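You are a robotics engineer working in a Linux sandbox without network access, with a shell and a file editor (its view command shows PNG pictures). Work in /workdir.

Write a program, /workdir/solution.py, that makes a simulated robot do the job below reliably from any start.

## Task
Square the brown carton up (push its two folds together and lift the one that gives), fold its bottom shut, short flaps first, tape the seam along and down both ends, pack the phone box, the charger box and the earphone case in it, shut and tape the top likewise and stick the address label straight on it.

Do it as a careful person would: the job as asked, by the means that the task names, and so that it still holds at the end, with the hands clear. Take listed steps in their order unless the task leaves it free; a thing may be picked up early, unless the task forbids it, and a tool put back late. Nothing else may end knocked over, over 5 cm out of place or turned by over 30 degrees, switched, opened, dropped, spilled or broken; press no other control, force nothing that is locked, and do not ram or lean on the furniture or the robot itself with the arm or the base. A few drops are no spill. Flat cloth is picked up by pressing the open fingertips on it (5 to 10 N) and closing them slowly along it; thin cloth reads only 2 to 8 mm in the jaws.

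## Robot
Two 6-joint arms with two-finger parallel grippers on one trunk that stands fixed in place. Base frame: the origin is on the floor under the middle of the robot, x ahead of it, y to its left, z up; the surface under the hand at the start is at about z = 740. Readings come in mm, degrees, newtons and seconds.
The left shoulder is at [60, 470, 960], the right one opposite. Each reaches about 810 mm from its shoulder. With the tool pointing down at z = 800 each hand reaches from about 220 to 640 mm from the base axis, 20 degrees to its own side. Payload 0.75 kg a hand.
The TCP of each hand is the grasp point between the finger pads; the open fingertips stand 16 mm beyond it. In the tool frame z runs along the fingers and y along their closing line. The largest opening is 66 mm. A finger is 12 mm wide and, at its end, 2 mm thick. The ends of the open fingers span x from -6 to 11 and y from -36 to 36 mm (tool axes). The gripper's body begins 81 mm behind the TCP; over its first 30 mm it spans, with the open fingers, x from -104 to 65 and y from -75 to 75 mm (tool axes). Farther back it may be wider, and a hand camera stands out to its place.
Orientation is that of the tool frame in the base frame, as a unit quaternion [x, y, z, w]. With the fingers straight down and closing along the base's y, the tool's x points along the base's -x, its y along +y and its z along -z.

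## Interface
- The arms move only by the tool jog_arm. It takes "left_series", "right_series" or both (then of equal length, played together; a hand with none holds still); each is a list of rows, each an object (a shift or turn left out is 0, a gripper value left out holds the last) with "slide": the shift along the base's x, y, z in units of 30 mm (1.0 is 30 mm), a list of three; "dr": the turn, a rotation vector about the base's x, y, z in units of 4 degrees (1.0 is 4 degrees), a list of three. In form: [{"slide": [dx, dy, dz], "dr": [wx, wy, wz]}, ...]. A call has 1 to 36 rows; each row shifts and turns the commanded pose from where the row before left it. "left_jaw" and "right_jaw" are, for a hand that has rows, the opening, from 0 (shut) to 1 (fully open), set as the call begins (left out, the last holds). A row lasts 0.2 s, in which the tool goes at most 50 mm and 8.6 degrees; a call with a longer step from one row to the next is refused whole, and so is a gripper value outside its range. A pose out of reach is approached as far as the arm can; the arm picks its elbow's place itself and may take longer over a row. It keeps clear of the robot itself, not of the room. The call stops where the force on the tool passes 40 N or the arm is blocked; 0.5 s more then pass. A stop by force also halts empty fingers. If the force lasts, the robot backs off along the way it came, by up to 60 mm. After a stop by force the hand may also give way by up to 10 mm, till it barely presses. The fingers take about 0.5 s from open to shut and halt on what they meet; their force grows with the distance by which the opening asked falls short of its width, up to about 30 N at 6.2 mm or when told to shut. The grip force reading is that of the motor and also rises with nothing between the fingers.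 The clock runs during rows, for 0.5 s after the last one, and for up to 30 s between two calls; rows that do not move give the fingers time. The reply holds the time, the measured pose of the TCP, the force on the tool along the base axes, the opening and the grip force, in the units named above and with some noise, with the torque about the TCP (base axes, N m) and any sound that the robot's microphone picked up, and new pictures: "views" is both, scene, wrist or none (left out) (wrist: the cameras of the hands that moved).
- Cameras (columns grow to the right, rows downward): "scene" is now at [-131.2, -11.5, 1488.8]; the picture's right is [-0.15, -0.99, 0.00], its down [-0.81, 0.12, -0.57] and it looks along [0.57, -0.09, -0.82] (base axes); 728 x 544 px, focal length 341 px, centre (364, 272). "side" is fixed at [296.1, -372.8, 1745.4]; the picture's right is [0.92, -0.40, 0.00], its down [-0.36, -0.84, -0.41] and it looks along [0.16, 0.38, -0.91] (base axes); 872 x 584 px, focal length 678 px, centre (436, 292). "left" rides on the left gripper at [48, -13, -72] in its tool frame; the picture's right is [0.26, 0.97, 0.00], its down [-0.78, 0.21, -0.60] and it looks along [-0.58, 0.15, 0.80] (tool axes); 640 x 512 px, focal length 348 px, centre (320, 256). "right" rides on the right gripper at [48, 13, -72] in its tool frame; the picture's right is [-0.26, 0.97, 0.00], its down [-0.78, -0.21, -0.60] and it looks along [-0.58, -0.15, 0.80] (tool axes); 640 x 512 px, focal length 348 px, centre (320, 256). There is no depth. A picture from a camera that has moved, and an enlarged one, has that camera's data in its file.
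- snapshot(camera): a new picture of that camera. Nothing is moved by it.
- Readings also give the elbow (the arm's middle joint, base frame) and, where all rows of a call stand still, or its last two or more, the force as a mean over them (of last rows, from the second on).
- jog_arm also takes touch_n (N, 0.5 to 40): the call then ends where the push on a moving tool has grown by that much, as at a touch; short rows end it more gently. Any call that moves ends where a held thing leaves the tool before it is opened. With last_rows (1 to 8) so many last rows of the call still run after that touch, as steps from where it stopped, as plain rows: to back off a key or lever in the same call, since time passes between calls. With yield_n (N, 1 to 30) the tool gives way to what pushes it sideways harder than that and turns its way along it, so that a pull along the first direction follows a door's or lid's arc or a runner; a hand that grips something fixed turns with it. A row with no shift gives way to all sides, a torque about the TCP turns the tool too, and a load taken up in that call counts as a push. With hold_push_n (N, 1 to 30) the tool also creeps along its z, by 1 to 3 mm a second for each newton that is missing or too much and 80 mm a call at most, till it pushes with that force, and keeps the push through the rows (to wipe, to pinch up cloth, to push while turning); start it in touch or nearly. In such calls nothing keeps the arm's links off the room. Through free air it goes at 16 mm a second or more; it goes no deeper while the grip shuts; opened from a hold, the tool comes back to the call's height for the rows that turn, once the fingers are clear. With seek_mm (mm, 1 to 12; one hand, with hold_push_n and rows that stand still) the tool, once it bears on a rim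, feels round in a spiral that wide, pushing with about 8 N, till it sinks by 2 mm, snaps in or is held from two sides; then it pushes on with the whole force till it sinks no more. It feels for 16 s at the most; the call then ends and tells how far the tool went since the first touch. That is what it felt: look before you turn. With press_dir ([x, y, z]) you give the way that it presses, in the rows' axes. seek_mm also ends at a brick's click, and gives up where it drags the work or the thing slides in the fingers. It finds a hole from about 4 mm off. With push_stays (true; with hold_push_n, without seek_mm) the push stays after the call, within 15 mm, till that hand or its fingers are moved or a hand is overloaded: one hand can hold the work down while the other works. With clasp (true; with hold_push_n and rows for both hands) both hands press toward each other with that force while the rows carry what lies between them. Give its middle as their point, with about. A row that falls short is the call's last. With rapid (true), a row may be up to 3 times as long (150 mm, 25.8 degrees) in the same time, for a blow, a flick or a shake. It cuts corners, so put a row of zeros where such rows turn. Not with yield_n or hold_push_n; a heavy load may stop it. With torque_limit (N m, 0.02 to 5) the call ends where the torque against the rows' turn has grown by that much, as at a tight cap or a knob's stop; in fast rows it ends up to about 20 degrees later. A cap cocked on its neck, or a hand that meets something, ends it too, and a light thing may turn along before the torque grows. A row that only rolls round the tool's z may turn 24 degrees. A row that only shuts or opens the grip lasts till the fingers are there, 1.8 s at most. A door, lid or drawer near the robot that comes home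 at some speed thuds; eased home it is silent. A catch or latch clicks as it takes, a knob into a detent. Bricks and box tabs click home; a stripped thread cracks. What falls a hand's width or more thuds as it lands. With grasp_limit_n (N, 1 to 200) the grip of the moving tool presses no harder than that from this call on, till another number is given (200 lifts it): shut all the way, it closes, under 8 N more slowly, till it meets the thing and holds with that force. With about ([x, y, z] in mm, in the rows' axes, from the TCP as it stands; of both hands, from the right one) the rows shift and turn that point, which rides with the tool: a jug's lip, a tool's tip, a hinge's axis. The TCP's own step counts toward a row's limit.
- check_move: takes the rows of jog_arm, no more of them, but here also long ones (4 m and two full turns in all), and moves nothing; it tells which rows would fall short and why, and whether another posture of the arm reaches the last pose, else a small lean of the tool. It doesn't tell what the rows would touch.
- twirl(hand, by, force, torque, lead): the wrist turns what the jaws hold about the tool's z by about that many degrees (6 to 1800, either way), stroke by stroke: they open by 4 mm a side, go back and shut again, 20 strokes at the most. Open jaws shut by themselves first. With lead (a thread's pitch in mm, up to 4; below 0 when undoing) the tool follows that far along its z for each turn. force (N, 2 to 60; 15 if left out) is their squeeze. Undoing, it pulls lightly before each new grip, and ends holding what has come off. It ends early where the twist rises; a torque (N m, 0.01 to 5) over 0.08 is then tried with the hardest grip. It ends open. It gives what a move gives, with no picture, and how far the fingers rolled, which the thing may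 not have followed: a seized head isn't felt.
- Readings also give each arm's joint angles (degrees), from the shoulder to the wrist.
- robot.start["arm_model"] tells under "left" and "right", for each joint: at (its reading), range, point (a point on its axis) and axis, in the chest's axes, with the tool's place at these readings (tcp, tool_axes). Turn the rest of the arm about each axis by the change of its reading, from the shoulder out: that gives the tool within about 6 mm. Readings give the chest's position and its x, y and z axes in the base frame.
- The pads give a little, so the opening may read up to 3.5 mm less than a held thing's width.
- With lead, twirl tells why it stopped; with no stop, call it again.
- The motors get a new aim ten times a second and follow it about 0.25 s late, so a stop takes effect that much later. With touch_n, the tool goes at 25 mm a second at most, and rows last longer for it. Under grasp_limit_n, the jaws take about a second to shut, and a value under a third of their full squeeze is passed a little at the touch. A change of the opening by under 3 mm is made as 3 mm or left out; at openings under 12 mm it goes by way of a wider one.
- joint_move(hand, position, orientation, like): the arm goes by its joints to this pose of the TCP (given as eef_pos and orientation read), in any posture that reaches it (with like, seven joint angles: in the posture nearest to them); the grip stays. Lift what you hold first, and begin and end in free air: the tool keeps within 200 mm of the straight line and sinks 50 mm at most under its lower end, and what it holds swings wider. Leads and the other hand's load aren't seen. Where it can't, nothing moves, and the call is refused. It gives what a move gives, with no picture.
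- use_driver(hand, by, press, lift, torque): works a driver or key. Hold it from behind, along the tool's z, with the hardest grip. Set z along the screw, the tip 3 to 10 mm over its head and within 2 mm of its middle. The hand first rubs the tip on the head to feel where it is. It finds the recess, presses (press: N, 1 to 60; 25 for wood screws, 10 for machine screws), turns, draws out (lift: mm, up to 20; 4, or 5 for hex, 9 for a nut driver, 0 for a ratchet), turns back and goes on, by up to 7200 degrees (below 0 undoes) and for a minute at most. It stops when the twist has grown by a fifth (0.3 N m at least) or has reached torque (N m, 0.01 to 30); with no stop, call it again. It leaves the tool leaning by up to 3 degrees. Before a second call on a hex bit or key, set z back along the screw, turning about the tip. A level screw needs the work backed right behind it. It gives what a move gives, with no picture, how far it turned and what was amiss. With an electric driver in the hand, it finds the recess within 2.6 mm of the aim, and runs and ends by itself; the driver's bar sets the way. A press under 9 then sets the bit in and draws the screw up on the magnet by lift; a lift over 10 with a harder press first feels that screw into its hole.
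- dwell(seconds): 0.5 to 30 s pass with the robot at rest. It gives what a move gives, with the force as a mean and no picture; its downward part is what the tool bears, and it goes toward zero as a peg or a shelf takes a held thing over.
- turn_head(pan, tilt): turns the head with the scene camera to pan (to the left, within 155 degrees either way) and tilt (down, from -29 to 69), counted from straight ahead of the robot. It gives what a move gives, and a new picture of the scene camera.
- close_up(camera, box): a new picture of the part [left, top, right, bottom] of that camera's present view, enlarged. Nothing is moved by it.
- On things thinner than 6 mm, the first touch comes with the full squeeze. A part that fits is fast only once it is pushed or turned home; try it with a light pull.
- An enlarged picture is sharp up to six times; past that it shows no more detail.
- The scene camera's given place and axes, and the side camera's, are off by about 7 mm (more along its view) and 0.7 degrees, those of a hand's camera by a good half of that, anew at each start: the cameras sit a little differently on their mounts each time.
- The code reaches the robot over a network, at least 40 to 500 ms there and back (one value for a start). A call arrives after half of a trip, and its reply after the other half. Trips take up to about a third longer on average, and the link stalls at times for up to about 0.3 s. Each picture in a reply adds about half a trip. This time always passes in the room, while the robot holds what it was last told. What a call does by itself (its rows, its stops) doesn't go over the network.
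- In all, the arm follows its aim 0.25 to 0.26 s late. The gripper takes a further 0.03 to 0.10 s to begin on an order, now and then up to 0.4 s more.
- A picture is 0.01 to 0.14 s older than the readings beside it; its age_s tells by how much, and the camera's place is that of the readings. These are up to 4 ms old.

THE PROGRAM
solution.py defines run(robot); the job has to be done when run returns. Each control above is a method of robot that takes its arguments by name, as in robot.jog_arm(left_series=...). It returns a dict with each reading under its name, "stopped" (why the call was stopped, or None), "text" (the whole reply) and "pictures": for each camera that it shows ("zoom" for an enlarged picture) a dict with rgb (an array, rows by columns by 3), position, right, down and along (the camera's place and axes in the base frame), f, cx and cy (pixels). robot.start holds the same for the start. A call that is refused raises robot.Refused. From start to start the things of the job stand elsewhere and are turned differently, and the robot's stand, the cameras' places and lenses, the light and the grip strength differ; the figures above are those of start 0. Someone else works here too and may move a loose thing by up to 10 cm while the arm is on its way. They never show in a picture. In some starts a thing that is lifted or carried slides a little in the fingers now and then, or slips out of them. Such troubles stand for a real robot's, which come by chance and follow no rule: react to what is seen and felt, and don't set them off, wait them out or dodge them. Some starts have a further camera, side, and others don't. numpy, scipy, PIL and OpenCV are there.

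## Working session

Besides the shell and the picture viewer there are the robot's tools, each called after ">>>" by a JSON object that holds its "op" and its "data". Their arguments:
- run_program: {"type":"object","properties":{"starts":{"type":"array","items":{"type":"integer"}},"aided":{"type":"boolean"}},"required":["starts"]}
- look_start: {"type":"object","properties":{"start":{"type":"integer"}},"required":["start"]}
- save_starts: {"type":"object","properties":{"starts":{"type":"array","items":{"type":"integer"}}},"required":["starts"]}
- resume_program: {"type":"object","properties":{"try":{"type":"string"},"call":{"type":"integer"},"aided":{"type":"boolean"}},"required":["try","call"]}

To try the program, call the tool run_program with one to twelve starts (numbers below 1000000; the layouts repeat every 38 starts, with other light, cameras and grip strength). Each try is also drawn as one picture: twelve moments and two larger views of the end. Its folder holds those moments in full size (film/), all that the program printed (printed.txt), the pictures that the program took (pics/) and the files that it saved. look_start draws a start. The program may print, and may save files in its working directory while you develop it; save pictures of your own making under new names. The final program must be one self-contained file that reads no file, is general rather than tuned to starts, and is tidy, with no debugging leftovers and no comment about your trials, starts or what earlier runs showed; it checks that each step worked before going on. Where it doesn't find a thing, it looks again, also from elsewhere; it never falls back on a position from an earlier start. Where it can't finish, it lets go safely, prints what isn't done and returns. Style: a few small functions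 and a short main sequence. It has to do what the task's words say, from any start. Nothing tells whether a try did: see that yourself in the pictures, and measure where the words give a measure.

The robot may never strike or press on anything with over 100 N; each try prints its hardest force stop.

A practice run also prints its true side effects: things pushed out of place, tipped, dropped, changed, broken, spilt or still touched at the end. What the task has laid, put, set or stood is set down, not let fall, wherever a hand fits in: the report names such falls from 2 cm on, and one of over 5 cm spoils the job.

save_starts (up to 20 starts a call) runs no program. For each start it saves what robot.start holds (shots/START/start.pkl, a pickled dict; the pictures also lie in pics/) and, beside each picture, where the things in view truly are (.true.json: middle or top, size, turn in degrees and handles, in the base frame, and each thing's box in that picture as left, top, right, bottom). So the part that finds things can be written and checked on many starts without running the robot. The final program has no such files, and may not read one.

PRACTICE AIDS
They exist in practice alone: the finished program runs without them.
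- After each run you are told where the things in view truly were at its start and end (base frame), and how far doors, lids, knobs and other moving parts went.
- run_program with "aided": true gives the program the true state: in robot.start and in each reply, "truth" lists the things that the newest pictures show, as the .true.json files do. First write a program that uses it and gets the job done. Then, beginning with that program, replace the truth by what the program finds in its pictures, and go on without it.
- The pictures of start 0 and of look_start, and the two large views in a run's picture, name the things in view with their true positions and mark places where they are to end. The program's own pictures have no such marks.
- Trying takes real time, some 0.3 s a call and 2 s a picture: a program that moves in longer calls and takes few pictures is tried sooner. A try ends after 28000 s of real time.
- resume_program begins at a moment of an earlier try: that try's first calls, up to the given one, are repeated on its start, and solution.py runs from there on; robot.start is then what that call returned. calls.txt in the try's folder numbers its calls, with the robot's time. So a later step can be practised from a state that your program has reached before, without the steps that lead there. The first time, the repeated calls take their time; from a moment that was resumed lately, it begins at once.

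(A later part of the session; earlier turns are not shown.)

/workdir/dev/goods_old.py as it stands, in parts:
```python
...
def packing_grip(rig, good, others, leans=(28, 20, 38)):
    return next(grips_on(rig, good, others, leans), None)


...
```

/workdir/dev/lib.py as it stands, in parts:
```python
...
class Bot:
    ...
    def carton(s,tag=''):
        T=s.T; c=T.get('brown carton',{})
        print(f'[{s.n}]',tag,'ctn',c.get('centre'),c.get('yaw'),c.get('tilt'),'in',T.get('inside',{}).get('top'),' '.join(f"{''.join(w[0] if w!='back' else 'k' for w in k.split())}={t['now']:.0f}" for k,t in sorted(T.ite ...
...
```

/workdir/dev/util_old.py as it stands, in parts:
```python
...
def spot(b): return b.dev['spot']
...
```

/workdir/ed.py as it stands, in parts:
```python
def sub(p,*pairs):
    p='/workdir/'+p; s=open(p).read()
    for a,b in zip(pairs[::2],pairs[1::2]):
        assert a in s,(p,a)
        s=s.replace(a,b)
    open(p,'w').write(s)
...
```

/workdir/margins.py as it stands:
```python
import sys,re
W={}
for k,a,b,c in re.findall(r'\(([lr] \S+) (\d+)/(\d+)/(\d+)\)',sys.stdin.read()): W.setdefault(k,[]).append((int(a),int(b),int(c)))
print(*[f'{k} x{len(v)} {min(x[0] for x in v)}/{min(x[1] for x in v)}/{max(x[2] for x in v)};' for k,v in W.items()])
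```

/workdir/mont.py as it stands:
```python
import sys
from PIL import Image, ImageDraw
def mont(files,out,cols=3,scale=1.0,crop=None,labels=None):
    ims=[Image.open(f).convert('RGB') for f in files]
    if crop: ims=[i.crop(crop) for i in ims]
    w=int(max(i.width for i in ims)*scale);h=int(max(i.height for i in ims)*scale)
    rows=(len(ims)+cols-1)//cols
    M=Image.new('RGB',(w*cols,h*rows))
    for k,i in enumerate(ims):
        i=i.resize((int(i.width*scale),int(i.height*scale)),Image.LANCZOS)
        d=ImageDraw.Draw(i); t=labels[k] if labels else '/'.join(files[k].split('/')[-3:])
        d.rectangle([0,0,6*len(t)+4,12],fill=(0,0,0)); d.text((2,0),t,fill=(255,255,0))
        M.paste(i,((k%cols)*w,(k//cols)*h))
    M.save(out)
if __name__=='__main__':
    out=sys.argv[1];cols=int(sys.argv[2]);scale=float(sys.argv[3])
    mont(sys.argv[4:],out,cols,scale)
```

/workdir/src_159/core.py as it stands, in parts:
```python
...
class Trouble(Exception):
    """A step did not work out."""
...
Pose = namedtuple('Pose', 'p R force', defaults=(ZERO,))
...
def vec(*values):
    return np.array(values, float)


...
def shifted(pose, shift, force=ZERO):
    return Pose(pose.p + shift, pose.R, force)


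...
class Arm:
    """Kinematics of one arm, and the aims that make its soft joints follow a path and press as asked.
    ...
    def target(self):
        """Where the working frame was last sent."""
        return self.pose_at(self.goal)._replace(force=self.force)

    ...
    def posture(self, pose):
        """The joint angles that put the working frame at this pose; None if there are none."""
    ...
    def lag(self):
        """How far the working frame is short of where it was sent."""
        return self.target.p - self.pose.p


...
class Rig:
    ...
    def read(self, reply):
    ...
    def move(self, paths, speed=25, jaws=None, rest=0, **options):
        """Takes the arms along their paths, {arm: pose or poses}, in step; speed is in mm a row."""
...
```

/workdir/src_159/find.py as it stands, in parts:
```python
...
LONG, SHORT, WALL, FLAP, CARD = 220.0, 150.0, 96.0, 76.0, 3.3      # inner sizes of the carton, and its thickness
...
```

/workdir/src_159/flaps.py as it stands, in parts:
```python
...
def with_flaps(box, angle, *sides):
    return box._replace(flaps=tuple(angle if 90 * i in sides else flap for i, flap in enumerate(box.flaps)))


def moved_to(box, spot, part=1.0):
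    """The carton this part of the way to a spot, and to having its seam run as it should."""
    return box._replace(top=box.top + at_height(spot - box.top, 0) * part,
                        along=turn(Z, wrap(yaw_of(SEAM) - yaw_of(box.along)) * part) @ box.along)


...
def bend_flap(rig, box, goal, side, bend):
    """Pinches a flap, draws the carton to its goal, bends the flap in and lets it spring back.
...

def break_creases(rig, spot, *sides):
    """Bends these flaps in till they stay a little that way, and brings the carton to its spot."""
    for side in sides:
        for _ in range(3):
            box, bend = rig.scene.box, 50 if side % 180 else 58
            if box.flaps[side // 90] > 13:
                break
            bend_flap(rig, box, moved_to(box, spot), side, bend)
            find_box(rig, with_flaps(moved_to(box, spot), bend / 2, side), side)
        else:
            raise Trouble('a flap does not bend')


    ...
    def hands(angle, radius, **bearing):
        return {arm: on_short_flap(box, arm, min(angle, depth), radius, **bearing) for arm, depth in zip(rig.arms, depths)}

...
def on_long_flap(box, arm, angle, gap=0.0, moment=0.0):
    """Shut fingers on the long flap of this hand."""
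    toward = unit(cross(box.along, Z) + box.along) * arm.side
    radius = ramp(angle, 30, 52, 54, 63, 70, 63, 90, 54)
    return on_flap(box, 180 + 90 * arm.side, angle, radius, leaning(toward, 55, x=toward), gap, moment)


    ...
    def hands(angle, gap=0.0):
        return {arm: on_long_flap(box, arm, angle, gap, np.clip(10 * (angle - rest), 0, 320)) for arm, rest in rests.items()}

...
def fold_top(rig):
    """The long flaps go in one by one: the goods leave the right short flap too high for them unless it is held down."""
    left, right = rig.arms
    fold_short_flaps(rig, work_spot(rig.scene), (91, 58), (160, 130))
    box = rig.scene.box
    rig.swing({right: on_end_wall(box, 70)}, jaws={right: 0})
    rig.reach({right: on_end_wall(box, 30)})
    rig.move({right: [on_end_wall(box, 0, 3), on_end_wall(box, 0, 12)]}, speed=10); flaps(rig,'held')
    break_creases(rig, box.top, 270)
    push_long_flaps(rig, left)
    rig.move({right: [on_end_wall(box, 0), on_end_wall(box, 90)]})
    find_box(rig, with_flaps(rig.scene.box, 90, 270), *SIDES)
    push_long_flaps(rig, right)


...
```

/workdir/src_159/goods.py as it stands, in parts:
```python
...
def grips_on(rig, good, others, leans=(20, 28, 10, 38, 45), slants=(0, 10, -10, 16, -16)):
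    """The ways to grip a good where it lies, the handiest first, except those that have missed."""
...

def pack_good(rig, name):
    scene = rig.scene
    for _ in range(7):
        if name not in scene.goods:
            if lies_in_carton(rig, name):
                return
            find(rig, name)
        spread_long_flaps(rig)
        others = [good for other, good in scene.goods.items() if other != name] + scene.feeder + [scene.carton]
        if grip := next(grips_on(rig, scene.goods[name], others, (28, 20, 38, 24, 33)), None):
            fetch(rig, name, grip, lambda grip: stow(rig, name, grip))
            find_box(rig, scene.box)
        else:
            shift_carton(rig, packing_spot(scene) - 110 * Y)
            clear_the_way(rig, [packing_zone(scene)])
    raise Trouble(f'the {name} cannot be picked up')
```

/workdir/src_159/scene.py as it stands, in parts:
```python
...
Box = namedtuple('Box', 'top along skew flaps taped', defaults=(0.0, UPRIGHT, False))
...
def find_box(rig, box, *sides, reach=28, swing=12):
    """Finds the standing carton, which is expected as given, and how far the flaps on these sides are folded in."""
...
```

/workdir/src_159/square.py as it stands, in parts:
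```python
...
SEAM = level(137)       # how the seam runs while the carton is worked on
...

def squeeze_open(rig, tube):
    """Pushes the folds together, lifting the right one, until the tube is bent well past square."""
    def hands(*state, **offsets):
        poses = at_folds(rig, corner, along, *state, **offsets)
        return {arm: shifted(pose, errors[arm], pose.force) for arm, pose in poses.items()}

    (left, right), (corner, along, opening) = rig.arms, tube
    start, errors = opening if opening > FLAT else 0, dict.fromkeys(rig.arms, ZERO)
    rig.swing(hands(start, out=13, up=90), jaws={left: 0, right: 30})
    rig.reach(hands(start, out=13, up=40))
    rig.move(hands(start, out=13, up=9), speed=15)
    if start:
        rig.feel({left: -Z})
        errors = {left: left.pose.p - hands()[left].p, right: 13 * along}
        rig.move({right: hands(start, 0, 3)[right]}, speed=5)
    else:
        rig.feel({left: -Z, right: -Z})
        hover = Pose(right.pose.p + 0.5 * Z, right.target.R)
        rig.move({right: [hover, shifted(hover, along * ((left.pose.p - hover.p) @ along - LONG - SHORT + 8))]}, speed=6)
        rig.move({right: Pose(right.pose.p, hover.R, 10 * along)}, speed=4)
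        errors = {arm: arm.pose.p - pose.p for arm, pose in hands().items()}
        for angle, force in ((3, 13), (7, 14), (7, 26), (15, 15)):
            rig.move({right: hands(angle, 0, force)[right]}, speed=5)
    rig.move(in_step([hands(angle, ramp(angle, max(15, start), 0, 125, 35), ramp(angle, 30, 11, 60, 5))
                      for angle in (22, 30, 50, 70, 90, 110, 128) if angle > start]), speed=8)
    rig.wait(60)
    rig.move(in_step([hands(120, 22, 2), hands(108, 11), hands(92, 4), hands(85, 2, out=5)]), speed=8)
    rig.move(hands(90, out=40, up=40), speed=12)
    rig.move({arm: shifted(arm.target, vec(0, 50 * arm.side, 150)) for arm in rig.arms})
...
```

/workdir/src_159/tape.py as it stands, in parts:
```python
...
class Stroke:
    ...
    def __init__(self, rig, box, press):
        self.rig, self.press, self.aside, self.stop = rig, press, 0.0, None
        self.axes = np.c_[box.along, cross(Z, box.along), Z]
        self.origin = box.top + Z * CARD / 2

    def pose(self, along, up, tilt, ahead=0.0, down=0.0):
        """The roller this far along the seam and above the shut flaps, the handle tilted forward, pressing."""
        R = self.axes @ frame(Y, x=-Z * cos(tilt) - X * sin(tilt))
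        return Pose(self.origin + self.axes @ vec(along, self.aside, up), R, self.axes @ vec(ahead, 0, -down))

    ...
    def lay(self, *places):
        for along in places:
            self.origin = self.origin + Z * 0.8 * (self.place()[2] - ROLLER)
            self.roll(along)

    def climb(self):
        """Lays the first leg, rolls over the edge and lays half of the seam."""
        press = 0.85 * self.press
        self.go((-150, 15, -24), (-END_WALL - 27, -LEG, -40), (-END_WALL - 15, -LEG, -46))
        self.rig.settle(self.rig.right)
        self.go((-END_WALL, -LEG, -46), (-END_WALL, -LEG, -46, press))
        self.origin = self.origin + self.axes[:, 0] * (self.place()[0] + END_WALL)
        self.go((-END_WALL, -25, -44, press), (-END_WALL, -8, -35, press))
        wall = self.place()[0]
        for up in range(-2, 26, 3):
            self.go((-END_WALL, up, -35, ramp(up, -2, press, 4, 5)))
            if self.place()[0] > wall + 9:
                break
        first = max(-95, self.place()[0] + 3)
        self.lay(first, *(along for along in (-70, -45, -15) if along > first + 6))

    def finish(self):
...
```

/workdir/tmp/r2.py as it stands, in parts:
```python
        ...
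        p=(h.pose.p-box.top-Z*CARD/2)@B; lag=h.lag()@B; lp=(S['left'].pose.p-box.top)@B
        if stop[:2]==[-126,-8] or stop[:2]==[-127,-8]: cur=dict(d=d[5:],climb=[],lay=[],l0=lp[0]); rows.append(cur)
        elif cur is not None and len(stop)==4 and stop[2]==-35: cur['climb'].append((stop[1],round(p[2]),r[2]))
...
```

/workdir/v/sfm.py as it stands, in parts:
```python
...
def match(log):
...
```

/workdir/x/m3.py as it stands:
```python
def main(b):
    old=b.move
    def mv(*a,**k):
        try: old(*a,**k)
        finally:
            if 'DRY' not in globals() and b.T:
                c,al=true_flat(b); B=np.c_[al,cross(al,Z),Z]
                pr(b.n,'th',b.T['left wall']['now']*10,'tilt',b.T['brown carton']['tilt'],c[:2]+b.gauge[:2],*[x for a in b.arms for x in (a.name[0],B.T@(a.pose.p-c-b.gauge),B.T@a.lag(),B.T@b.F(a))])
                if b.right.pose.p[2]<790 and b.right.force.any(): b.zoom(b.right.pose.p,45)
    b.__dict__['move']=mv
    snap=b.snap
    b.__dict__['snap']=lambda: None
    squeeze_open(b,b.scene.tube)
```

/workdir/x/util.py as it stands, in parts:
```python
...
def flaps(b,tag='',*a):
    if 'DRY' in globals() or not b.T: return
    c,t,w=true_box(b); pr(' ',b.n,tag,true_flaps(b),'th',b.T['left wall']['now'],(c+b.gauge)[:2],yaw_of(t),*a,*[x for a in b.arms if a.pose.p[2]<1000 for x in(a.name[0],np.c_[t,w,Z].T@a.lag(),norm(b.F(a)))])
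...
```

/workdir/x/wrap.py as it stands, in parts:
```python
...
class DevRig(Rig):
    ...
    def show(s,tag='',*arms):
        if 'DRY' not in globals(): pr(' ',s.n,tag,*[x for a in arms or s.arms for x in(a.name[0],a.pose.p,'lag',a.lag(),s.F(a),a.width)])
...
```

```bash
cd /workdir && sed -i 's/stop\[:2\]==\[-126,-8\] or stop\[:2\]==\[-127,-8\]/stop[:2]==[-125,-8]/' tmp/r2.py && python3 tmp/r2.py | sed 's/[(,]//g;s/)/ |/g' | tail -75
```

```text
134_start3 13 17 16 | 8 2 12 0 | 8 4 12 0 | 9 1 11 0 |
134_start34 16 28 19 | 15 4 11 0 | 14 1 12 0 | 14 -3 12 0 |
134_start36 7 16 11 | 9 4 10 0 | 9 2 12 0 | 11 2 11 0 |
134_start36 13 18 15 | 9 2 11 0 | 9 0 11 0 | 10 0 11 0 |
134_start7 13 25 15 | 13 3 10 0 | 12 1 11 0 | 11 -3 11 0 |
134_start7 19 31 22 | 16 1 12 0 | 14 -2 11 0 | 13 -9 11 0 |
135_start0 1 14 17 | 4 4 11 1 | 5 3 11 1 | 7 1 11 1 |
135_start0 16 23 18 | 12 4 11 0 | 11 4 11 0 | 11 0 12 0 |
135_start10 1 19 12 | 11 6 11 0 | 10 4 12 0 | 10 11 11 0 |
135_start10 16 22 18 | 10 2 11 0 | 10 -1 12 0 | 10 -3 12 0 |
135_start11 4 18 16 | 9 2 11 0 | 9 2 10 0 | 10 -2 11 0 |
135_start13 7 19 13 | 11 3 12 0 | 10 0 11 0 | 11 1 11 0 |
135_start14 1 20 15 | 13 -2 11 0 | 14 -8 11 0 | 14 -4 11 0 |
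135_start14 10 19 10 | 12 -1 11 0 | 12 -1 11 0 | 14 1 11 0 |
135_start34 16 28 19 | 13 3 11 -1 | 13 0 12 -1 | 13 -2 11 -1 |
135_start34 13 23 11 | 13 6 12 0 | 13 6 12 0 | 14 2 12 0 |
135_start6 7 17 17 | 6 3 12 0 | 5 -1 11 0 | 7 -3 11 0 |
135_start9 10 16 10 | 9 4 12 0 | 10 0 11 0 | 11 1 11 0 |
135_start9 13 21 14 | 13 2 12 0 | 13 1 12 0 | 13 -4 12 0 |
136_start11 16 20 13 | 9 2 11 1 | 8 0 11 1 | 10 0 10 1 |
136_start11 13 21 20 | 12 1 11 0 | 12 -3 11 0 | 12 -2 11 0 |
136_start11 16 23 20 | 10 4 12 3 | 11 2 11 3 | 12 3 11 3 |
136_start13 13 22 16 | 11 2 12 0 | 10 -1 11 0 | 12 -1 11 0 |
136_start13 19 24 15 | 13 2 10 0 | 13 2 12 0 | 13 1 12 0 |
136_start15 19 22 16 | 11 1 10 0 | 9 1 11 0 | 12 1 11 0 |
136_start15 16 28 21 | 13 -3 11 0 | 13 -5 11 0 | 13 -7 11 0 |
136_start16 10 21 16 | 10 2 10 0 | 10 0 11 0 | 10 0 11 0 |
136_start16 16 26 19 | 14 2 12 0 | 12 1 11 0 | 12 0 11 0 |
136_start17 7 20 12 | 13 3 11 0 | 13 0 10 0 | 12 -2 11 0 |
136_start2 7 18 11 | 10 4 11 0 | 11 2 11 0 | 11 -1 11 0 |
136_start2 4 16 12 | 9 0 12 0 | 10 -2 12 0 | 11 -4 11 0 |
136_start5 7 15 12 | 8 4 11 0 | 7 2 11 0 | 9 2 11 0 |
136_start5 13 20 16 | 11 5 12 0 | 10 4 12 0 | 10 -1 11 0 |
136_start6 13 23 12 | 13 1 11 1 | 12 1 11 1 | 12 1 11 1 |
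136_start6 10 19 13 | 10 3 11 1 | 10 2 11 1 | 11 0 12 1 |
139_start18 13 18 14 | 9 4 11 0 | 9 3 10 0 | 9 1 11 0 |
139_start18 13 20 16 | 11 2 12 0 | 10 2 12 0 | 11 1 12 0 |
139_start20 10 19 11 | 13 2 10 0 | 13 1 11 0 | 14 0 12 0 |
139_start20 13 23 13 | 15 -1 12 0 | 13 0 11 0 | 13 -2 12 0 |
139_start21 13 23 15 | 13 4 11 0 | 13 3 11 0 | 14 2 11 0 |
139_start21 13 21 15 | 12 3 11 0 | 12 2 11 0 | 13 0 11 0 |
139_start23 10 23 10 | 16 2 10 0 | 15 2 11 0 | 16 3 11 0 |
139_start23 16 28 17 | 18 -3 12 0 | 17 -3 11 0 | 17 -3 11 0 |
139_start24 7 19 10 | 11 2 11 0 | 11 3 11 0 | 12 0 12 0 |
139_start24 13 21 12 | 13 1 11 0 | 12 0 12 0 | 13 0 12 0 |
139_start25 13 23 12 | 14 0 11 0 | 14 -3 11 0 | 15 1 11 0 |
139_start25 10 23 14 | 14 -4 12 0 | 14 -4 11 0 | 15 -7 11 0 |
139_start26 19 23 18 | 10 5 11 0 | 10 4 12 0 | 10 1 12 0 |
139_start26 16 22 14 | 11 4 11 0 | 11 3 11 0 | 10 1 12 0 |
139_start27 10 22 13 | 13 5 11 1 | 10 5 12 1 | 10 2 11 1 |
139_start27 10 17 17 | 8 3 11 0 | 7 2 10 0 | 8 -1 11 0 |
142_start84 13 19 12 | 11 4 11 0 | 11 1 11 0 | 13 4 11 0 |
148_start122 13 25 19 | 14 4 12 0 | 13 3 12 0 | 13 1 12 0 |
148_start122 22 29 24 | 15 0 11 0 | 13 1 12 0 | 14 -3 12 0 |
148_start127 10 20 15 | 9 2 12 0 | 7 0 11 0 | 6 -1 12 0 |
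148_start131 13 21 15 | 12 4 12 0 | 13 1 11 0 | 13 1 12 0 |
148_start131 19 25 16 | 15 1 11 0 | 14 2 11 0 | 14 4 12 0 |
148_start148 -2 11 9 | 4 -1 10 1 | 5 -1 11 1 | 7 0 11 1 |
148_start148 10 21 10 | 13 2 11 0 | 13 -1 12 0 | 13 -1 11 0 |
148_start23 13 21 12 | 15 5 10 0 | 14 5 11 0 | 15 1 11 0 |
148_start23 13 23 12 | 16 0 12 0 | 15 2 12 0 | 16 0 12 0 |
149_start122 19 27 18 | 15 6 12 0 | 13 3 11 0 | 13 1 11 0 |
149_start122 19 29 20 | 16 3 11 0 | 15 0 11 0 | 15 -3 12 0 |
149_start127 1 19 16 | 9 1 11 0 | 7 -3 12 0 | 7 1 11 0 |
149_start127 7 20 15 | 9 6 11 2 | 8 4 11 2 | 8 1 12 2 |
149_start127 10 19 14 | 11 3 11 0 | 10 3 11 0 | 9 0 12 0 |
149_start131 16 26 17 | 15 4 12 0 | 14 1 11 0 | 14 0 12 0 |
149_start131 7 19 12 | 13 3 11 0 | 13 4 11 0 | 12 2 12 0 |
149_start34 13 26 20 | 13 7 11 0 | 13 5 11 0 | 14 0 12 0 |
149_start34 19 26 17 | 14 3 12 0 | 14 1 12 0 | 15 -2 12 0 |
149_start34 25 34 23 | 18 3 12 0 | 16 3 12 0 | 16 -1 12 0 |
152_start196 7 15 15 | 6 5 11 0 | 7 2 10 0 | 9 -2 11 0 |
152_start204 13 26 13 | 10 3 11 0 | 11 1 11 0 | 12 -3 12 0 |
152_start204 22 34 13 | 18 0 13 0 | 17 -2 12 0 | 17 -5 12 0 |
160_start233 1 14 19 | 2 4 11 0 | 3 2 12 0 | 5 -1 11 0 |
```

```bash
cd /workdir && grep -n "def note_box" -A12 src/scene.py; grep -n "def obstacles" -A8 src/scene.py; grep -h "^ *[0-9]* in " runs/1[3-5]*/log.txt | wc -l; cat > tmp/r3.py <<'EOF'
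import glob,re,collections
c=collections.Counter()
for f in sorted(glob.glob('runs/1[3-5]*/log.txt')):
    last=None
    for l in open(f):
        m=re.match(r'\s+\d+ down (\d+) (-?\d+) (\w) ',l)
        if m: last=m.groups()
        m=re.match(r'\s+\d+ in (\w+)',l)
        if m: c[(m[1],)+last]+=1
for k in sorted(c): print(k,c[k])
EOF
python3 tmp/r3.py
```

```text
80:    def note_box(self, box):
81-        rise, spread = FLAP * cos(min(map(abs, box.flaps))), -FLAP * sin(min(0, *box.flaps))
82-        size = (LONG + 8, SHORT + 8 + 2 * spread, box.top[2] - TABLE + rise + 2)
83-        self.box, self.carton = box, Thing(at_height(box.top, TABLE), box.along, size)
84-
85-
86-def make_sure(rig, name, point, radius, match_in, least=0.7):
87-    """Looks, if need be again and from elsewhere, till the views give a good match; gives its values.
88-
89-    In poor light a fair one, with at least this part of the score, will do if several looks agree on it.
90-    """
91-    seen = []
92-    for views in views_of(rig, point, radius):
62:    def obstacles(self):
63-        return [thing for thing in (self.carton, self.gun and block_round(self.gun), *self.feeder, *self.goods.values()) if thing]
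64-
65-    def note(self, name, values, height=0.0):
66-        centre, along = vec(*values[:2], TABLE + height), level(values[2])
67-        self.places[name] = centre
68-        if name == 'tape gun':
69-            self.gun = lying_gun(GUN_HUB, *values)
70-        elif name == 'label':
114Traceback (most recent call last):
  File "/workdir/tmp/r3.py", line 9, in <module>
    if m: c[(m[1],)+last]+=1
            ~~~~~~~^~~~~
TypeError: can only concatenate tuple (not "NoneType") to tuple
```

```bash
cd /workdir && sed -i 's/if m: c\[/if m and last: c[/' tmp/r3.py && python3 tmp/r3.py; cat ver.py | head -30; cat dryall.sh
```

```text
('charg', '20', '0', 'l') 1
('charg', '28', '0', 'l') 7
('charg', '28', '10', 'l') 1
('earph', '28', '0', 'l') 7
('earph', '28', '0', 'r') 1
('earph', '38', '0', 'l') 1
('phone', '20', '0', 'l') 1
('phone', '28', '0', 'l') 8
('phone', '28', '0', 'r') 1
import sys,glob,os,re
from mont import mont
from PIL import Image
# for each try: the tape-check pictures (bottom, top) and the last label zoom
def picks(d):
    fs=sorted(glob.glob(d+'/pics/*.png'))
    kind=[re.search(r'_(\w+)\.png',os.path.basename(f)).group(1) for f in fs]
    out=[]
    for i in range(len(fs)-4):
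        if kind[i:i+5]==['zoom','zoom','zoom','left','right']:
            out.append([fs[i+2],fs[i+3],fs[i+4]])
    z=[f for f,k in zip(fs,kind) if k=='zoom']
    return out,z[-1]
files=[]
for d in sys.argv[1:]:
    o,l=picks(d)
    print(d,len(o))
    o=o[-2:]
    for g in o: files+=g
    files.append(l)
mont(files,'tmp/a.png',7,0.36,labels=[f.split('/')[-3][4:]+' '+os.path.basename(f)[:-4] for f in files])
#!/bin/bash
cd /workdir; (python3 dry.py $(seq 0 2 37) > tmp/d0.txt &  python3 dry.py $(seq 1 2 37) > tmp/d1.txt; wait); cat tmp/d0.txt tmp/d1.txt | grep ^dry | sort -k2 -n | grep -E "${1:-untidy|Trouble|Error|WALL|Dropped}" | sed "s/< attempt.*job:[0-9]*//" | cut -c1-230 | head -12; cat tmp/d0.txt tmp/d1.txt | python3 margins.py; echo done
```

```bash
cd /workdir && cat > tmp/e.py <<'EOF'
from ed import *
sub('src/square.py','''def squeeze_open(rig, tube):
''','''def close_in(rig, along):
    """Slides the right fingertips just over the table till the flat carton is caught between the hands."""
    left, right = rig.arms
    start, way = Pose(right.pose.p, right.target.R), (left.pose.p - right.pose.p) @ along - LONG - SHORT + 8
    for height in (0.5, 1.5, 2.5, 3.5):     # too low, they catch on the table
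        hover = shifted(start, height * Z)
        rig.move({right: [hover, shifted(hover, 12 * along)]}, speed=6); rig.show(f'hover {height}',right)
        if right.lag() @ along < 7:
            break
    rig.move({right: shifted(hover, way * along)}, speed=6); rig.show('in',right)
    rig.move({right: Pose(right.pose.p, hover.R, 10 * along)}, speed=4)


def squeeze_open(rig, tube):
''','''        hover = Pose(right.pose.p + 0.5 * Z, right.target.R)
        rig.move({right: [hover, shifted(hover, along * ((left.pose.p - hover.p) @ along - LONG - SHORT + 8))]}, speed=6)
        rig.move({right: Pose(right.pose.p, hover.R, 10 * along)}, speed=4)
''','''        close_in(rig, along)
''')
sub('src/flaps.py','''def break_creases(rig, spot, *sides):
    """Bends these flaps in till they stay a little that way, and brings the carton to its spot."""
    for side in sides:
        for _ in range(3):
            box, bend = rig.scene.box, 50 if side % 180 else 58
            if box.flaps[side // 90] > 13:
                break
            bend_flap(rig, box, moved_to(box, spot), side, bend)
            find_box(rig, with_flaps(moved_to(box, spot), bend / 2, side), side)
        else:
            raise Trouble('a flap does not bend')
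''','''def break_creases(rig, spot, *sides, least=13):
    """Bends these flaps in till they stay that way by the least angle, and brings the carton to its spot."""
    for side in sides:
        for bends_left in (3, 2, 1, 0):
            box, bend = rig.scene.box, 50 if side % 180 else 58
            if box.flaps[side // 90] > least:
                break
            if not bends_left:
                raise Trouble('a flap does not bend')
            bend_flap(rig, box, moved_to(box, spot), side, bend)
            find_box(rig, with_flaps(moved_to(box, spot), bend / 2, side), side)
''','''    break_creases(rig, box.top, 270)
''','''    break_creases(rig, box.top, 270, least=-5)
''')
sub('src/goods.py','''def pack_good(rig, name):
''','''def packing_grip(rig, name):
    """The grip to pack a good with, if there is one: where possible, one that keeps well away from the carton's flaps."""
    scene = rig.scene
    good, others = scene.goods[name], [good for other, good in scene.goods.items() if other != name] + scene.feeder
    wider = scene.carton._replace(size=np.add(scene.carton.size, (28, 28, 14)))
    return (next(grips_on(rig, good, others + [wider], (28,), (0,)), None)
            or next(grips_on(rig, good, others + [scene.carton], (28, 20, 38, 24, 33)), None))


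def pack_good(rig, name):
''','''        others = [good for other, good in scene.goods.items() if other != name] + scene.feeder + [scene.carton]
        if grip := next(grips_on(rig, scene.goods[name], others, (28, 20, 38, 24, 33)), None):
''','''        if grip := packing_grip(rig, name):
''')
sub('src/tape.py','''        self.origin = box.top + Z * CARD / 2
''','''        self.top = self.origin = box.top + Z * CARD / 2
''','''        self.lay(first, *(along for along in (-70, -45, -15) if along > first + 6))
''','''        for along in (first, *(along for along in (-70, -45, -15) if along > first + 6)):
            self.lay(along)
            if self.rig.right.pose.p[2] < self.top[2] - 4:
                raise Trouble('the roller has not got onto the carton')
''')
EOF
PYTHONPATH=. python3 tmp/e.py && cat > tmp/r4.py <<'EOF'
import numpy as np
src=''.join(open(f'src/{n}.py').read()+'\n' for n in open('src/ORDER').read().split())
exec(src)
np.set_printoptions(precision=0,suppress=True)
L=Arm('left')
for x in (372,403):
  for y in (-106,-85):
    box=Box(vec(x,y,838),SEAM)
    print(x,y,[L.posture(on_long_flap(box,L,a,g)) for a,g in((-30,35),(-20,10),(5,0))])
EOF
python3 tmp/r4.py; ./mk.py 161_243:142 x/m3.py | tail -2; cat x/m2.py
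```

```text
372 -106 [array([  37.,   42.,   80.,   71.,   42., -101.]), array([ 40.,  39.,  81.,  70.,  40., -97.]), array([ 44.,  38.,  80.,  69.,  38., -93.])]
372 -85 [array([  35.,   40.,   84.,   73.,   43., -104.]), array([  38.,   37.,   85.,   72.,   41., -100.]), array([ 42.,  36.,  85.,  71.,  38., -97.])]
403 -106 [array([ 35.,  46.,  71.,  67.,  46., -96.]), array([ 38.,  44.,  72.,  65.,  44., -92.]), array([ 42.,  42.,  73.,  65.,  41., -89.])]
403 -85 [array([ 33.,  44.,  76.,  68.,  46., -99.]), array([ 36.,  41.,  77.,  67.,  44., -96.]), array([ 40.,  40.,  77.,  67.,  42., -93.])]
dry 25 ok 163
runs/161_start243 142
def main(b):
    if 'DRY' in globals(): return
    let_go(b); look_again(b); square_up(b)
    fold_bottom(b); hold_shut(b); tape_seam(b,9)
```

>>> {"op": "resume_program", "data": {"try": "161_start243", "call": 142, "aided": true}}

```text
start 243: the program ran to its end; ended at 313 s after 14 calls; force stops 2, the hardest at 48 N; side effects: none; picture: runs/163_start243/film.png
truly, at the start (base frame, mm): phone box middle [309.0, 155.0, 757.0], turned -82.0 degrees; brown carton inside top [460.0, -73.0, 818.0], turned -155.0 degrees; charger box middle [494.0, 137.0, 757.0], turned 31.0 degrees; earphone case middle [297.0, 31.0, 752.0], turned 95.0 degrees; address label middle [590.0, 89.0, 815.0], turned -87.0 degrees; brown carton back wall middle [342.0, -174.0, 751.0], turned to 178.0 degrees (shut 90.0, open 0.0); brown carton back bottom flap middle [305.0, -96.0, 751.0], turned to 0.0 degrees (shut 90.0, open 0.0); brown carton back top flap middle [378.0, -253.0, 751.0], turned to 0.0 degrees (shut 90.0, open 0.0); brown carton front bottom flap middle [441.0, -33.0, 742.0], turned to 0.0 degrees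 (shut 90.0, open 0.0); brown carton left wall middle [509.0, -96.0, 748.0], turned to 2.0 degrees (shut 90.0, open 0.0); brown carton left bottom flap middle [475.0, -21.0, 748.0], turned to 0.0 degrees (shut 90.0, open 0.0); brown carton front top flap middle [514.0, -189.0, 742.0], turned to 0.0 degrees (shut 90.0, open 0.0); yellow banana plug middle [347.0, 533.0, 746.0], turned 0.0 degrees; yellow banana plug middle [303.0, 533.0, 746.0], turned 0.0 degrees; white usb plug middle [408.0, 531.0, 744.0], turned 0.0 degrees; brown carton left top flap middle [544.0, -171.0, 748.0], turned to 0.0 degrees (shut 90.0, open 0.0)
truly, at the end (base frame, mm): brown carton middle [373.0, -42.0, 742.0], turned -94.0 degrees; phone box middle [298.0, 162.0, 757.0], turned -90.0 degrees; brown carton inside top [331.0, -39.0, 818.0], turned -94.0 degrees; charger box middle [502.0, 172.0, 757.0], turned 30.0 degrees; earphone case middle [366.0, 170.0, 752.0], turned -180.0 degrees; address label middle [590.0, 89.0, 815.0], turned -87.0 degrees; brown carton right wall middle [360.0, -227.0, 744.0], turned to 2.0 degrees (shut 90.0, open 0.0); brown carton left wall middle [376.0, -7.0, 748.0], turned to 2.0 degrees (shut 90.0, open 0.0); brown carton right bottom flap middle [278.0, -221.0, 744.0], turned to -0.0 degrees (shut 90.0, open 0.0); brown carton right top flap middle [442.0, -233.0, 744.0], turned to -0.1 degrees (shut 90.0, open 0.0); brown carton back wall middle [362.0, -192.0, 751.0], turned to 178.0 degrees (shut 90.0, open 0.0); brown carton left bottom flap middle [293.0, -1.0, 748.0], turned to 0.4 degrees (shut 90.0, open 0.0); brown carton left top flap middle [458.0, -13.0, 748.0], turned to 0.0 degrees (shut 90.0, open 0.0); brown carton back bottom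 flap middle [276.0, -186.0, 751.0], turned to 0.0 degrees (shut 90.0, open 0.0); brown carton back top flap middle [448.0, -198.0, 751.0], turned to 0.5 degrees (shut 90.0, open 0.0); brown carton front bottom flap middle [287.0, -36.0, 742.0], turned to -0.0 degrees (shut 90.0, open 0.0)
truly, parts that move: brown carton back wall turns from 90 (shut) to 0 (open) degrees: 178 at the start, 178 to 178 on the way, 178 at the end; brown carton back bottom flap turns from 90 (shut) to 0 (open) degrees: 0 at the start, 0 to 0 on the way, 0 at the end; brown carton back top flap turns from 90 (shut) to 0 (open) degrees: 0 at the start, 0 to 0.5 on the way, 0.5 at the end; brown carton front bottom flap turns from 90 (shut) to 0 (open) degrees: 0 at the start, 0 to 0 on the way, -0 at the end; brown carton left wall turns from 90 (shut) to 0 (open) degrees: 2 at the start, 2 to 2 on the way, 2 at the end; brown carton left bottom flap turns from 90 (shut) to 0 (open) degrees: 0 at the start, 0 to 0.4 on the way, 0.4 at the end; brown carton front top flap turns from 90 (shut) to 0 (open) degrees: 0 at the start, 0 to 0 on the way, 0 at the end; brown carton left top flap turns from 90 (shut) to 0 (open) degrees: 0 at the start, 0 to 0 on the way, 0 at the end
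144 th 20 tilt 0 [370 -117] l [200 -1 37] [-1 1 3] [-2 0 4] r [-200 -3 49] [-2 1 -6] [-1 0 3]
148 th 20 tilt 0 [370 -117] l [200 -1 8] [-1 0 1] [3 -4 4] r [-204 -1 11] [2 -1 1] [-3 -3 5]
149 th 20 tilt 0 [370 -117] l [201 -2 4] [-2 2 2] [5 -5 4] r [-203 -1 8] [1 0 1] [-2 -2 5]
150 th 20 tilt 0 [370 -117] l [200 -1 3] [-1 1 0] [4 -4 5] r [-203 -2 5] [1 0 1] [-2 -4 4]
151 th 20 tilt 0 [370 -117] l [200 -1 0] [-1 1 0] [2 -3 5] r [-203 -2 4] [1 0 -1] [-3 -6 14]
152 th 20 tilt 0 [370 -117] l [200 0 0] [-1 0 -3] [6 -5 10] r [-203 -1 4] [1 -1 -4] [-6 -9 20]
153 th 20 tilt 0 [370 -117] l [200 0 0] [-1 0 -6] [10 -10 15] r [-203 0 4] [1 -2 -4] [-7 -7 20]
154 th 20 tilt 0 [370 -117] l [201 0 0] [-1 0 -6] [9 -9 15] r [-202 1 4] [11 -1 0] [-15 -12 20]
  154 hover 0.5 r [357 -319 744] lag [0 11 0] [-13 -14 20] 28
155 th 20 tilt 0 [370 -117] l [200 0 0] [-1 0 -6] [9 -10 15] r [-194 0 4] [3 0 1] [-7 -8 12]
  155 hover 1.5 r [357 -311 744] lag [0 3 1] [-8 -6 12] 29
STOP 156 stopped in row 5 (right hand): the force on the tool passed its limit at 48 N (the readings are from after the
156 th 20 tilt 0 [370 -117] l [201 0 -1] [0 0 0] [2 -4 4] r [-193 1 4] [0 0 0] [-2 -3 6]
FAIL 156 Trouble('stopped in row 5 (right hand): the force on the tool passed its limit at 48 N (the readings are from after the  move:344 < mv:2726 < close_in:1339 < squeeze_open:1360
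  156 end l [384 83 739] lag [0 0 0] [-4 3 4] 0 r [358 -310 744] lag [0 0 0] [-3 -2 6] 28
```

```bash
cd /workdir && cat > tmp/e.py <<'EOF'
from ed import *
s=open('src/square.py').read()
a=s.index('def close_in'); b=s.index('def squeeze_open')
s=s[:a]+'''def close_in(rig, along):
    """Slides the right fingertips just over the table, where they would catch, till the flat carton is between the hands."""
    left, right = rig.arms
    floor = Pose(right.pose.p, right.target.R)
    rig.move({right: [shifted(floor, 10 * Z), shifted(floor, 4 * Z)]}, speed=4)
    hover = shifted(right.target, Z * (floor.p[2] + 1.2 - right.pose.p[2]))
    way = (left.pose.p - floor.p) @ along - LONG - SHORT + 8
    rig.move({right: [hover, shifted(hover, way * along)]}, speed=6); rig.show(f'hover {right.pose.p[2] - floor.p[2]:.1f}',right)
    rig.move({right: Pose(right.pose.p, hover.R, 10 * along)}, speed=4)


'''+s[b:]
open('src/square.py','w').write(s)
EOF
PYTHONPATH=. python3 tmp/e.py; sed -i 's/^                if b.right.pose.p\[2\]<790.*$//' x/m3.py; ./mk.py 161_243:142 x/m3.py | tail -2
```

```text
dry 25 ok 163
runs/161_start243 142
```

>>> {"op": "resume_program", "data": {"try": "161_start243", "call": 142, "aided": true}}

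```text
start 243: the program ran to its end; ended at 397 s after 24 calls; force stops 0; side effects: none; picture: runs/164_start243/film.png
truly, at the start (base frame, mm): phone box middle [309.0, 155.0, 757.0], turned -82.0 degrees; brown carton inside top [460.0, -73.0, 818.0], turned -155.0 degrees; charger box middle [494.0, 137.0, 757.0], turned 31.0 degrees; earphone case middle [297.0, 31.0, 752.0], turned 95.0 degrees; address label middle [590.0, 89.0, 815.0], turned -87.0 degrees; brown carton back wall middle [342.0, -174.0, 751.0], turned to 178.0 degrees (shut 90.0, open 0.0); brown carton back bottom flap middle [305.0, -96.0, 751.0], turned to 0.0 degrees (shut 90.0, open 0.0); brown carton back top flap middle [378.0, -253.0, 751.0], turned to 0.0 degrees (shut 90.0, open 0.0); brown carton front bottom flap middle [441.0, -33.0, 742.0], turned to 0.0 degrees (shut 90.0, open 0.0); brown carton left wall middle [509.0, -96.0, 748.0], turned to 2.0 degrees (shut 90.0, open 0.0); brown carton left bottom flap middle [475.0, -21.0, 748.0], turned to 0.0 degrees (shut 90.0, open 0.0); brown carton front top flap middle [514.0, -189.0, 742.0], turned to 0.0 degrees (shut 90.0, open 0.0); yellow banana plug middle [347.0, 533.0, 746.0], turned 0.0 degrees; yellow banana plug middle [303.0, 533.0, 746.0], turned 0.0 degrees; white usb plug middle [408.0, 531.0, 744.0], turned 0.0 degrees; brown carton left top flap middle [544.0, -171.0, 748.0], turned to 0.0 degrees (shut 90.0, open 0.0)
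truly, at the end (base frame, mm): brown carton middle [381.0, -47.0, 742.0], turned -94.0 degrees; phone box middle [299.0, 168.0, 757.0], turned -92.0 degrees; brown carton inside top [339.0, -45.0, 818.0], turned -94.0 degrees; charger box middle [502.0, 172.0, 757.0], turned 30.0 degrees; earphone case middle [366.0, 170.0, 752.0], turned -180.0 degrees; address label middle [590.0, 89.0, 815.0], turned -87.0 degrees; brown carton left wall middle [388.0, 66.0, 819.0], turned to 91.6 degrees (shut 90.0, open 0.0); brown carton left bottom flap middle [306.0, 72.0, 819.0], turned to 0.4 degrees (shut 90.0, open 0.0); brown carton left top flap middle [470.0, 61.0, 819.0], turned to 0.0 degrees (shut 90.0, open 0.0); brown carton back wall middle [381.0, -43.0, 895.0], turned to 88.4 degrees (shut 90.0, open 0.0); brown carton back bottom flap middle [295.0, -37.0, 895.0], turned to 0.0 degrees (shut 90.0, open 0.0); brown carton back top flap middle [467.0, -49.0, 895.0], turned to 0.5 degrees (shut 90.0, open 0.0); yellow test lead middle [325.0, 386.0, 743.0]; white test lead middle [430.0, 389.0, 742.0]; brown carton right bottom flap middle [291.0, -151.0, 819.0], turned to -0.0 degrees (shut 90.0, open 0.0); brown carton right top flap middle [456.0, -162.0, 819.0], turned to -0.1 degrees (shut 90.0, open 0.0)
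truly, parts that move: brown carton back wall turns from 90 (shut) to 0 (open) degrees: 178 at the start, 45 to 178 on the way, 88.4 at the end; brown carton back bottom flap turns from 90 (shut) to 0 (open) degrees: 0 at the start, 0 to 0 on the way, 0 at the end; brown carton back top flap turns from 90 (shut) to 0 (open) degrees: 0 at the start, 0 to 0.5 on the way, 0.5 at the end; brown carton front bottom flap turns from 90 (shut) to 0 (open) degrees: 0 at the start, 0 to 0 on the way, 0 at the end; brown carton left wall turns from 90 (shut) to 0 (open) degrees: 2 at the start, 2 to 135 on the way, 91.6 at the end; brown carton left bottom flap turns from 90 (shut) to 0 (open) degrees: 0 at the start, 0 to 0.4 on the way, 0.4 at the end; brown carton front top flap turns from 90 (shut) to 0 (open) degrees: 0 at the start, 0 to 0.1 on the way, 0.1 at the end; brown carton left top flap turns from 90 (shut) to 0 (open) degrees: 0 at the start, 0 to 0 on the way, 0 at the end
144 th 20 tilt 0 [370 -117] l [201 1 36] [-2 -1 4] [-2 1 4] r [-201 -2 49] [-1 1 -6] [-1 0 3]
148 th 20 tilt 0 [370 -117] l [200 0 8] [-1 0 1] [2 -4 4] r [-204 0 13] [2 -1 -1] [-2 1 4]
149 th 20 tilt 0 [370 -117] l [200 0 6] [-1 0 0] [4 -6 4] r [-204 -1 8] [2 0 1] [-1 -1 3]
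150 th 20 tilt 0 [370 -117] l [200 0 3] [-1 0 0] [5 -6 3] r [-203 -1 6] [1 -1 0] [-1 -2 4]
151 th 20 tilt 0 [370 -117] l [200 1 2] [-1 -1 -2] [3 -2 4] r [-203 -1 4] [1 -1 -1] [-3 -2 9]
152 th 20 tilt 0 [370 -117] l [200 0 0] [0 0 -3] [5 -4 7] r [-203 -1 4] [1 -1 -4] [-5 -7 20]
153 th 20 tilt 0 [370 -117] l [199 0 0] [0 0 -6] [9 -9 12] r [-203 1 4] [1 -3 -7] [-9 -9 28]
154 th 20 tilt 0 [370 -117] l [199 -1 0] [0 0 -6] [10 -9 13] r [-202 -1 7] [-1 2 1] [0 -4 3]
155 th 20 tilt 0 [372 -102] l [185 -3 0] [-1 0 -6] [9 -9 12] r [-188 5 4] [10 -3 3] [-7 -4 7]
  155 hover -0.0 r [362 -290 744] lag [-2 10 3] [-5 -7 7] 30
156 th 20 tilt 0 [373 -102] l [185 -3 0] [-1 -1 -6] [8 -8 14] r [-186 2 4] [-2 1 0] [-10 -3 5]
157 th 29 tilt 0 [375 -101] l [185 -2 0] [-2 -2 -6] [9 -7 12] r [-187 -1 12] [-1 -1 0] [-10 4 -8]
158 th 81 tilt 0 [376 -99] l [184 -2 0] [-3 -3 -6] [9 -7 12] r [-187 -1 22] [-1 -1 0] [-10 4 -8]
159 th 91 tilt 0 [377 -96] l [184 -2 0] [-6 -6 -6] [11 -7 18] r [-186 -2 26] [-5 0 -3] [-20 1 -3]
160 th 165 tilt 0 [380 -90] l [179 -4 0] [-7 -7 -6] [10 -6 13] r [-187 -2 44] [-7 0 -1] [-8 8 -5]
161 th 1327 tilt 35 [381 42] l [-3 -5 128] [4 6 -2] [1 2 -7] r [-167 3 154] [-5 2 -1] [-7 -6 2]
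164 th 916 tilt 0 [389 32] l [57 -6 9] [-1 -1 -1] [5 -6 4] r [-190 -9 153] [-5 3 0] [6 8 -4]
165 th 916 tilt 0 [389 32] l [89 -5 42] [1 -3 -2] [-5 7 -6] r [-208 -11 193] [-3 5 2] [1 0 -6]
166 th 916 tilt 0 [389 32] l [141 -11 192] [-1 0 -2] [0 1 -5] r [-256 -8 342] [-5 5 2] [2 1 -5]
```

```bash
cd /workdir && sed -i 's/floor.p\[2\] + 1.2 - right/floor.p[2] + 1.6 - right/' src/square.py && ./mk.py x/m1.py | tail -1 && ./dryall.sh && ./final.py && cp -r src src_165 && cp solution.py tmp/solution_165.py && diff tmp/solution_159.py solution.py | grep -c '^[<>]'; grep -n "def close_in" -A12 solution.py
```

```text
dry 25 ok 441 (l views_of 41/95/15) (l lay_label 92/28/163)
l views_of x38 41/95/15; l lay_label x12 77/28/164; l push_short_flaps x1 43/58/10;
done
unused ['_', '__init__']
undefined []
local model {'eye'}
2595 lines; 0 over 130; []
48
1333:def close_in(rig, along):
1334-    """Slides the right fingertips just over the table, where they would catch, till the flat carton is between the hands."""
1335-    left, right = rig.arms
1336-    floor = Pose(right.pose.p, right.target.R)
1337-    rig.move({right: [shifted(floor, 10 * Z), shifted(floor, 4 * Z)]}, speed=4)
1338-    hover = shifted(right.target, Z * (floor.p[2] + 1.6 - right.pose.p[2]))
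1339-    way = (left.pose.p - floor.p) @ along - LONG - SHORT + 8
1340-    rig.move({right: [hover, shifted(hover, way * along)]}, speed=6)
1341-    rig.move({right: Pose(right.pose.p, hover.R, 10 * along)}, speed=4)
1342-
1343-
1344-def squeeze_open(rig, tube):
1345-    """Pushes the folds together, lifting the right one, until the tube is bent well past square."""
```

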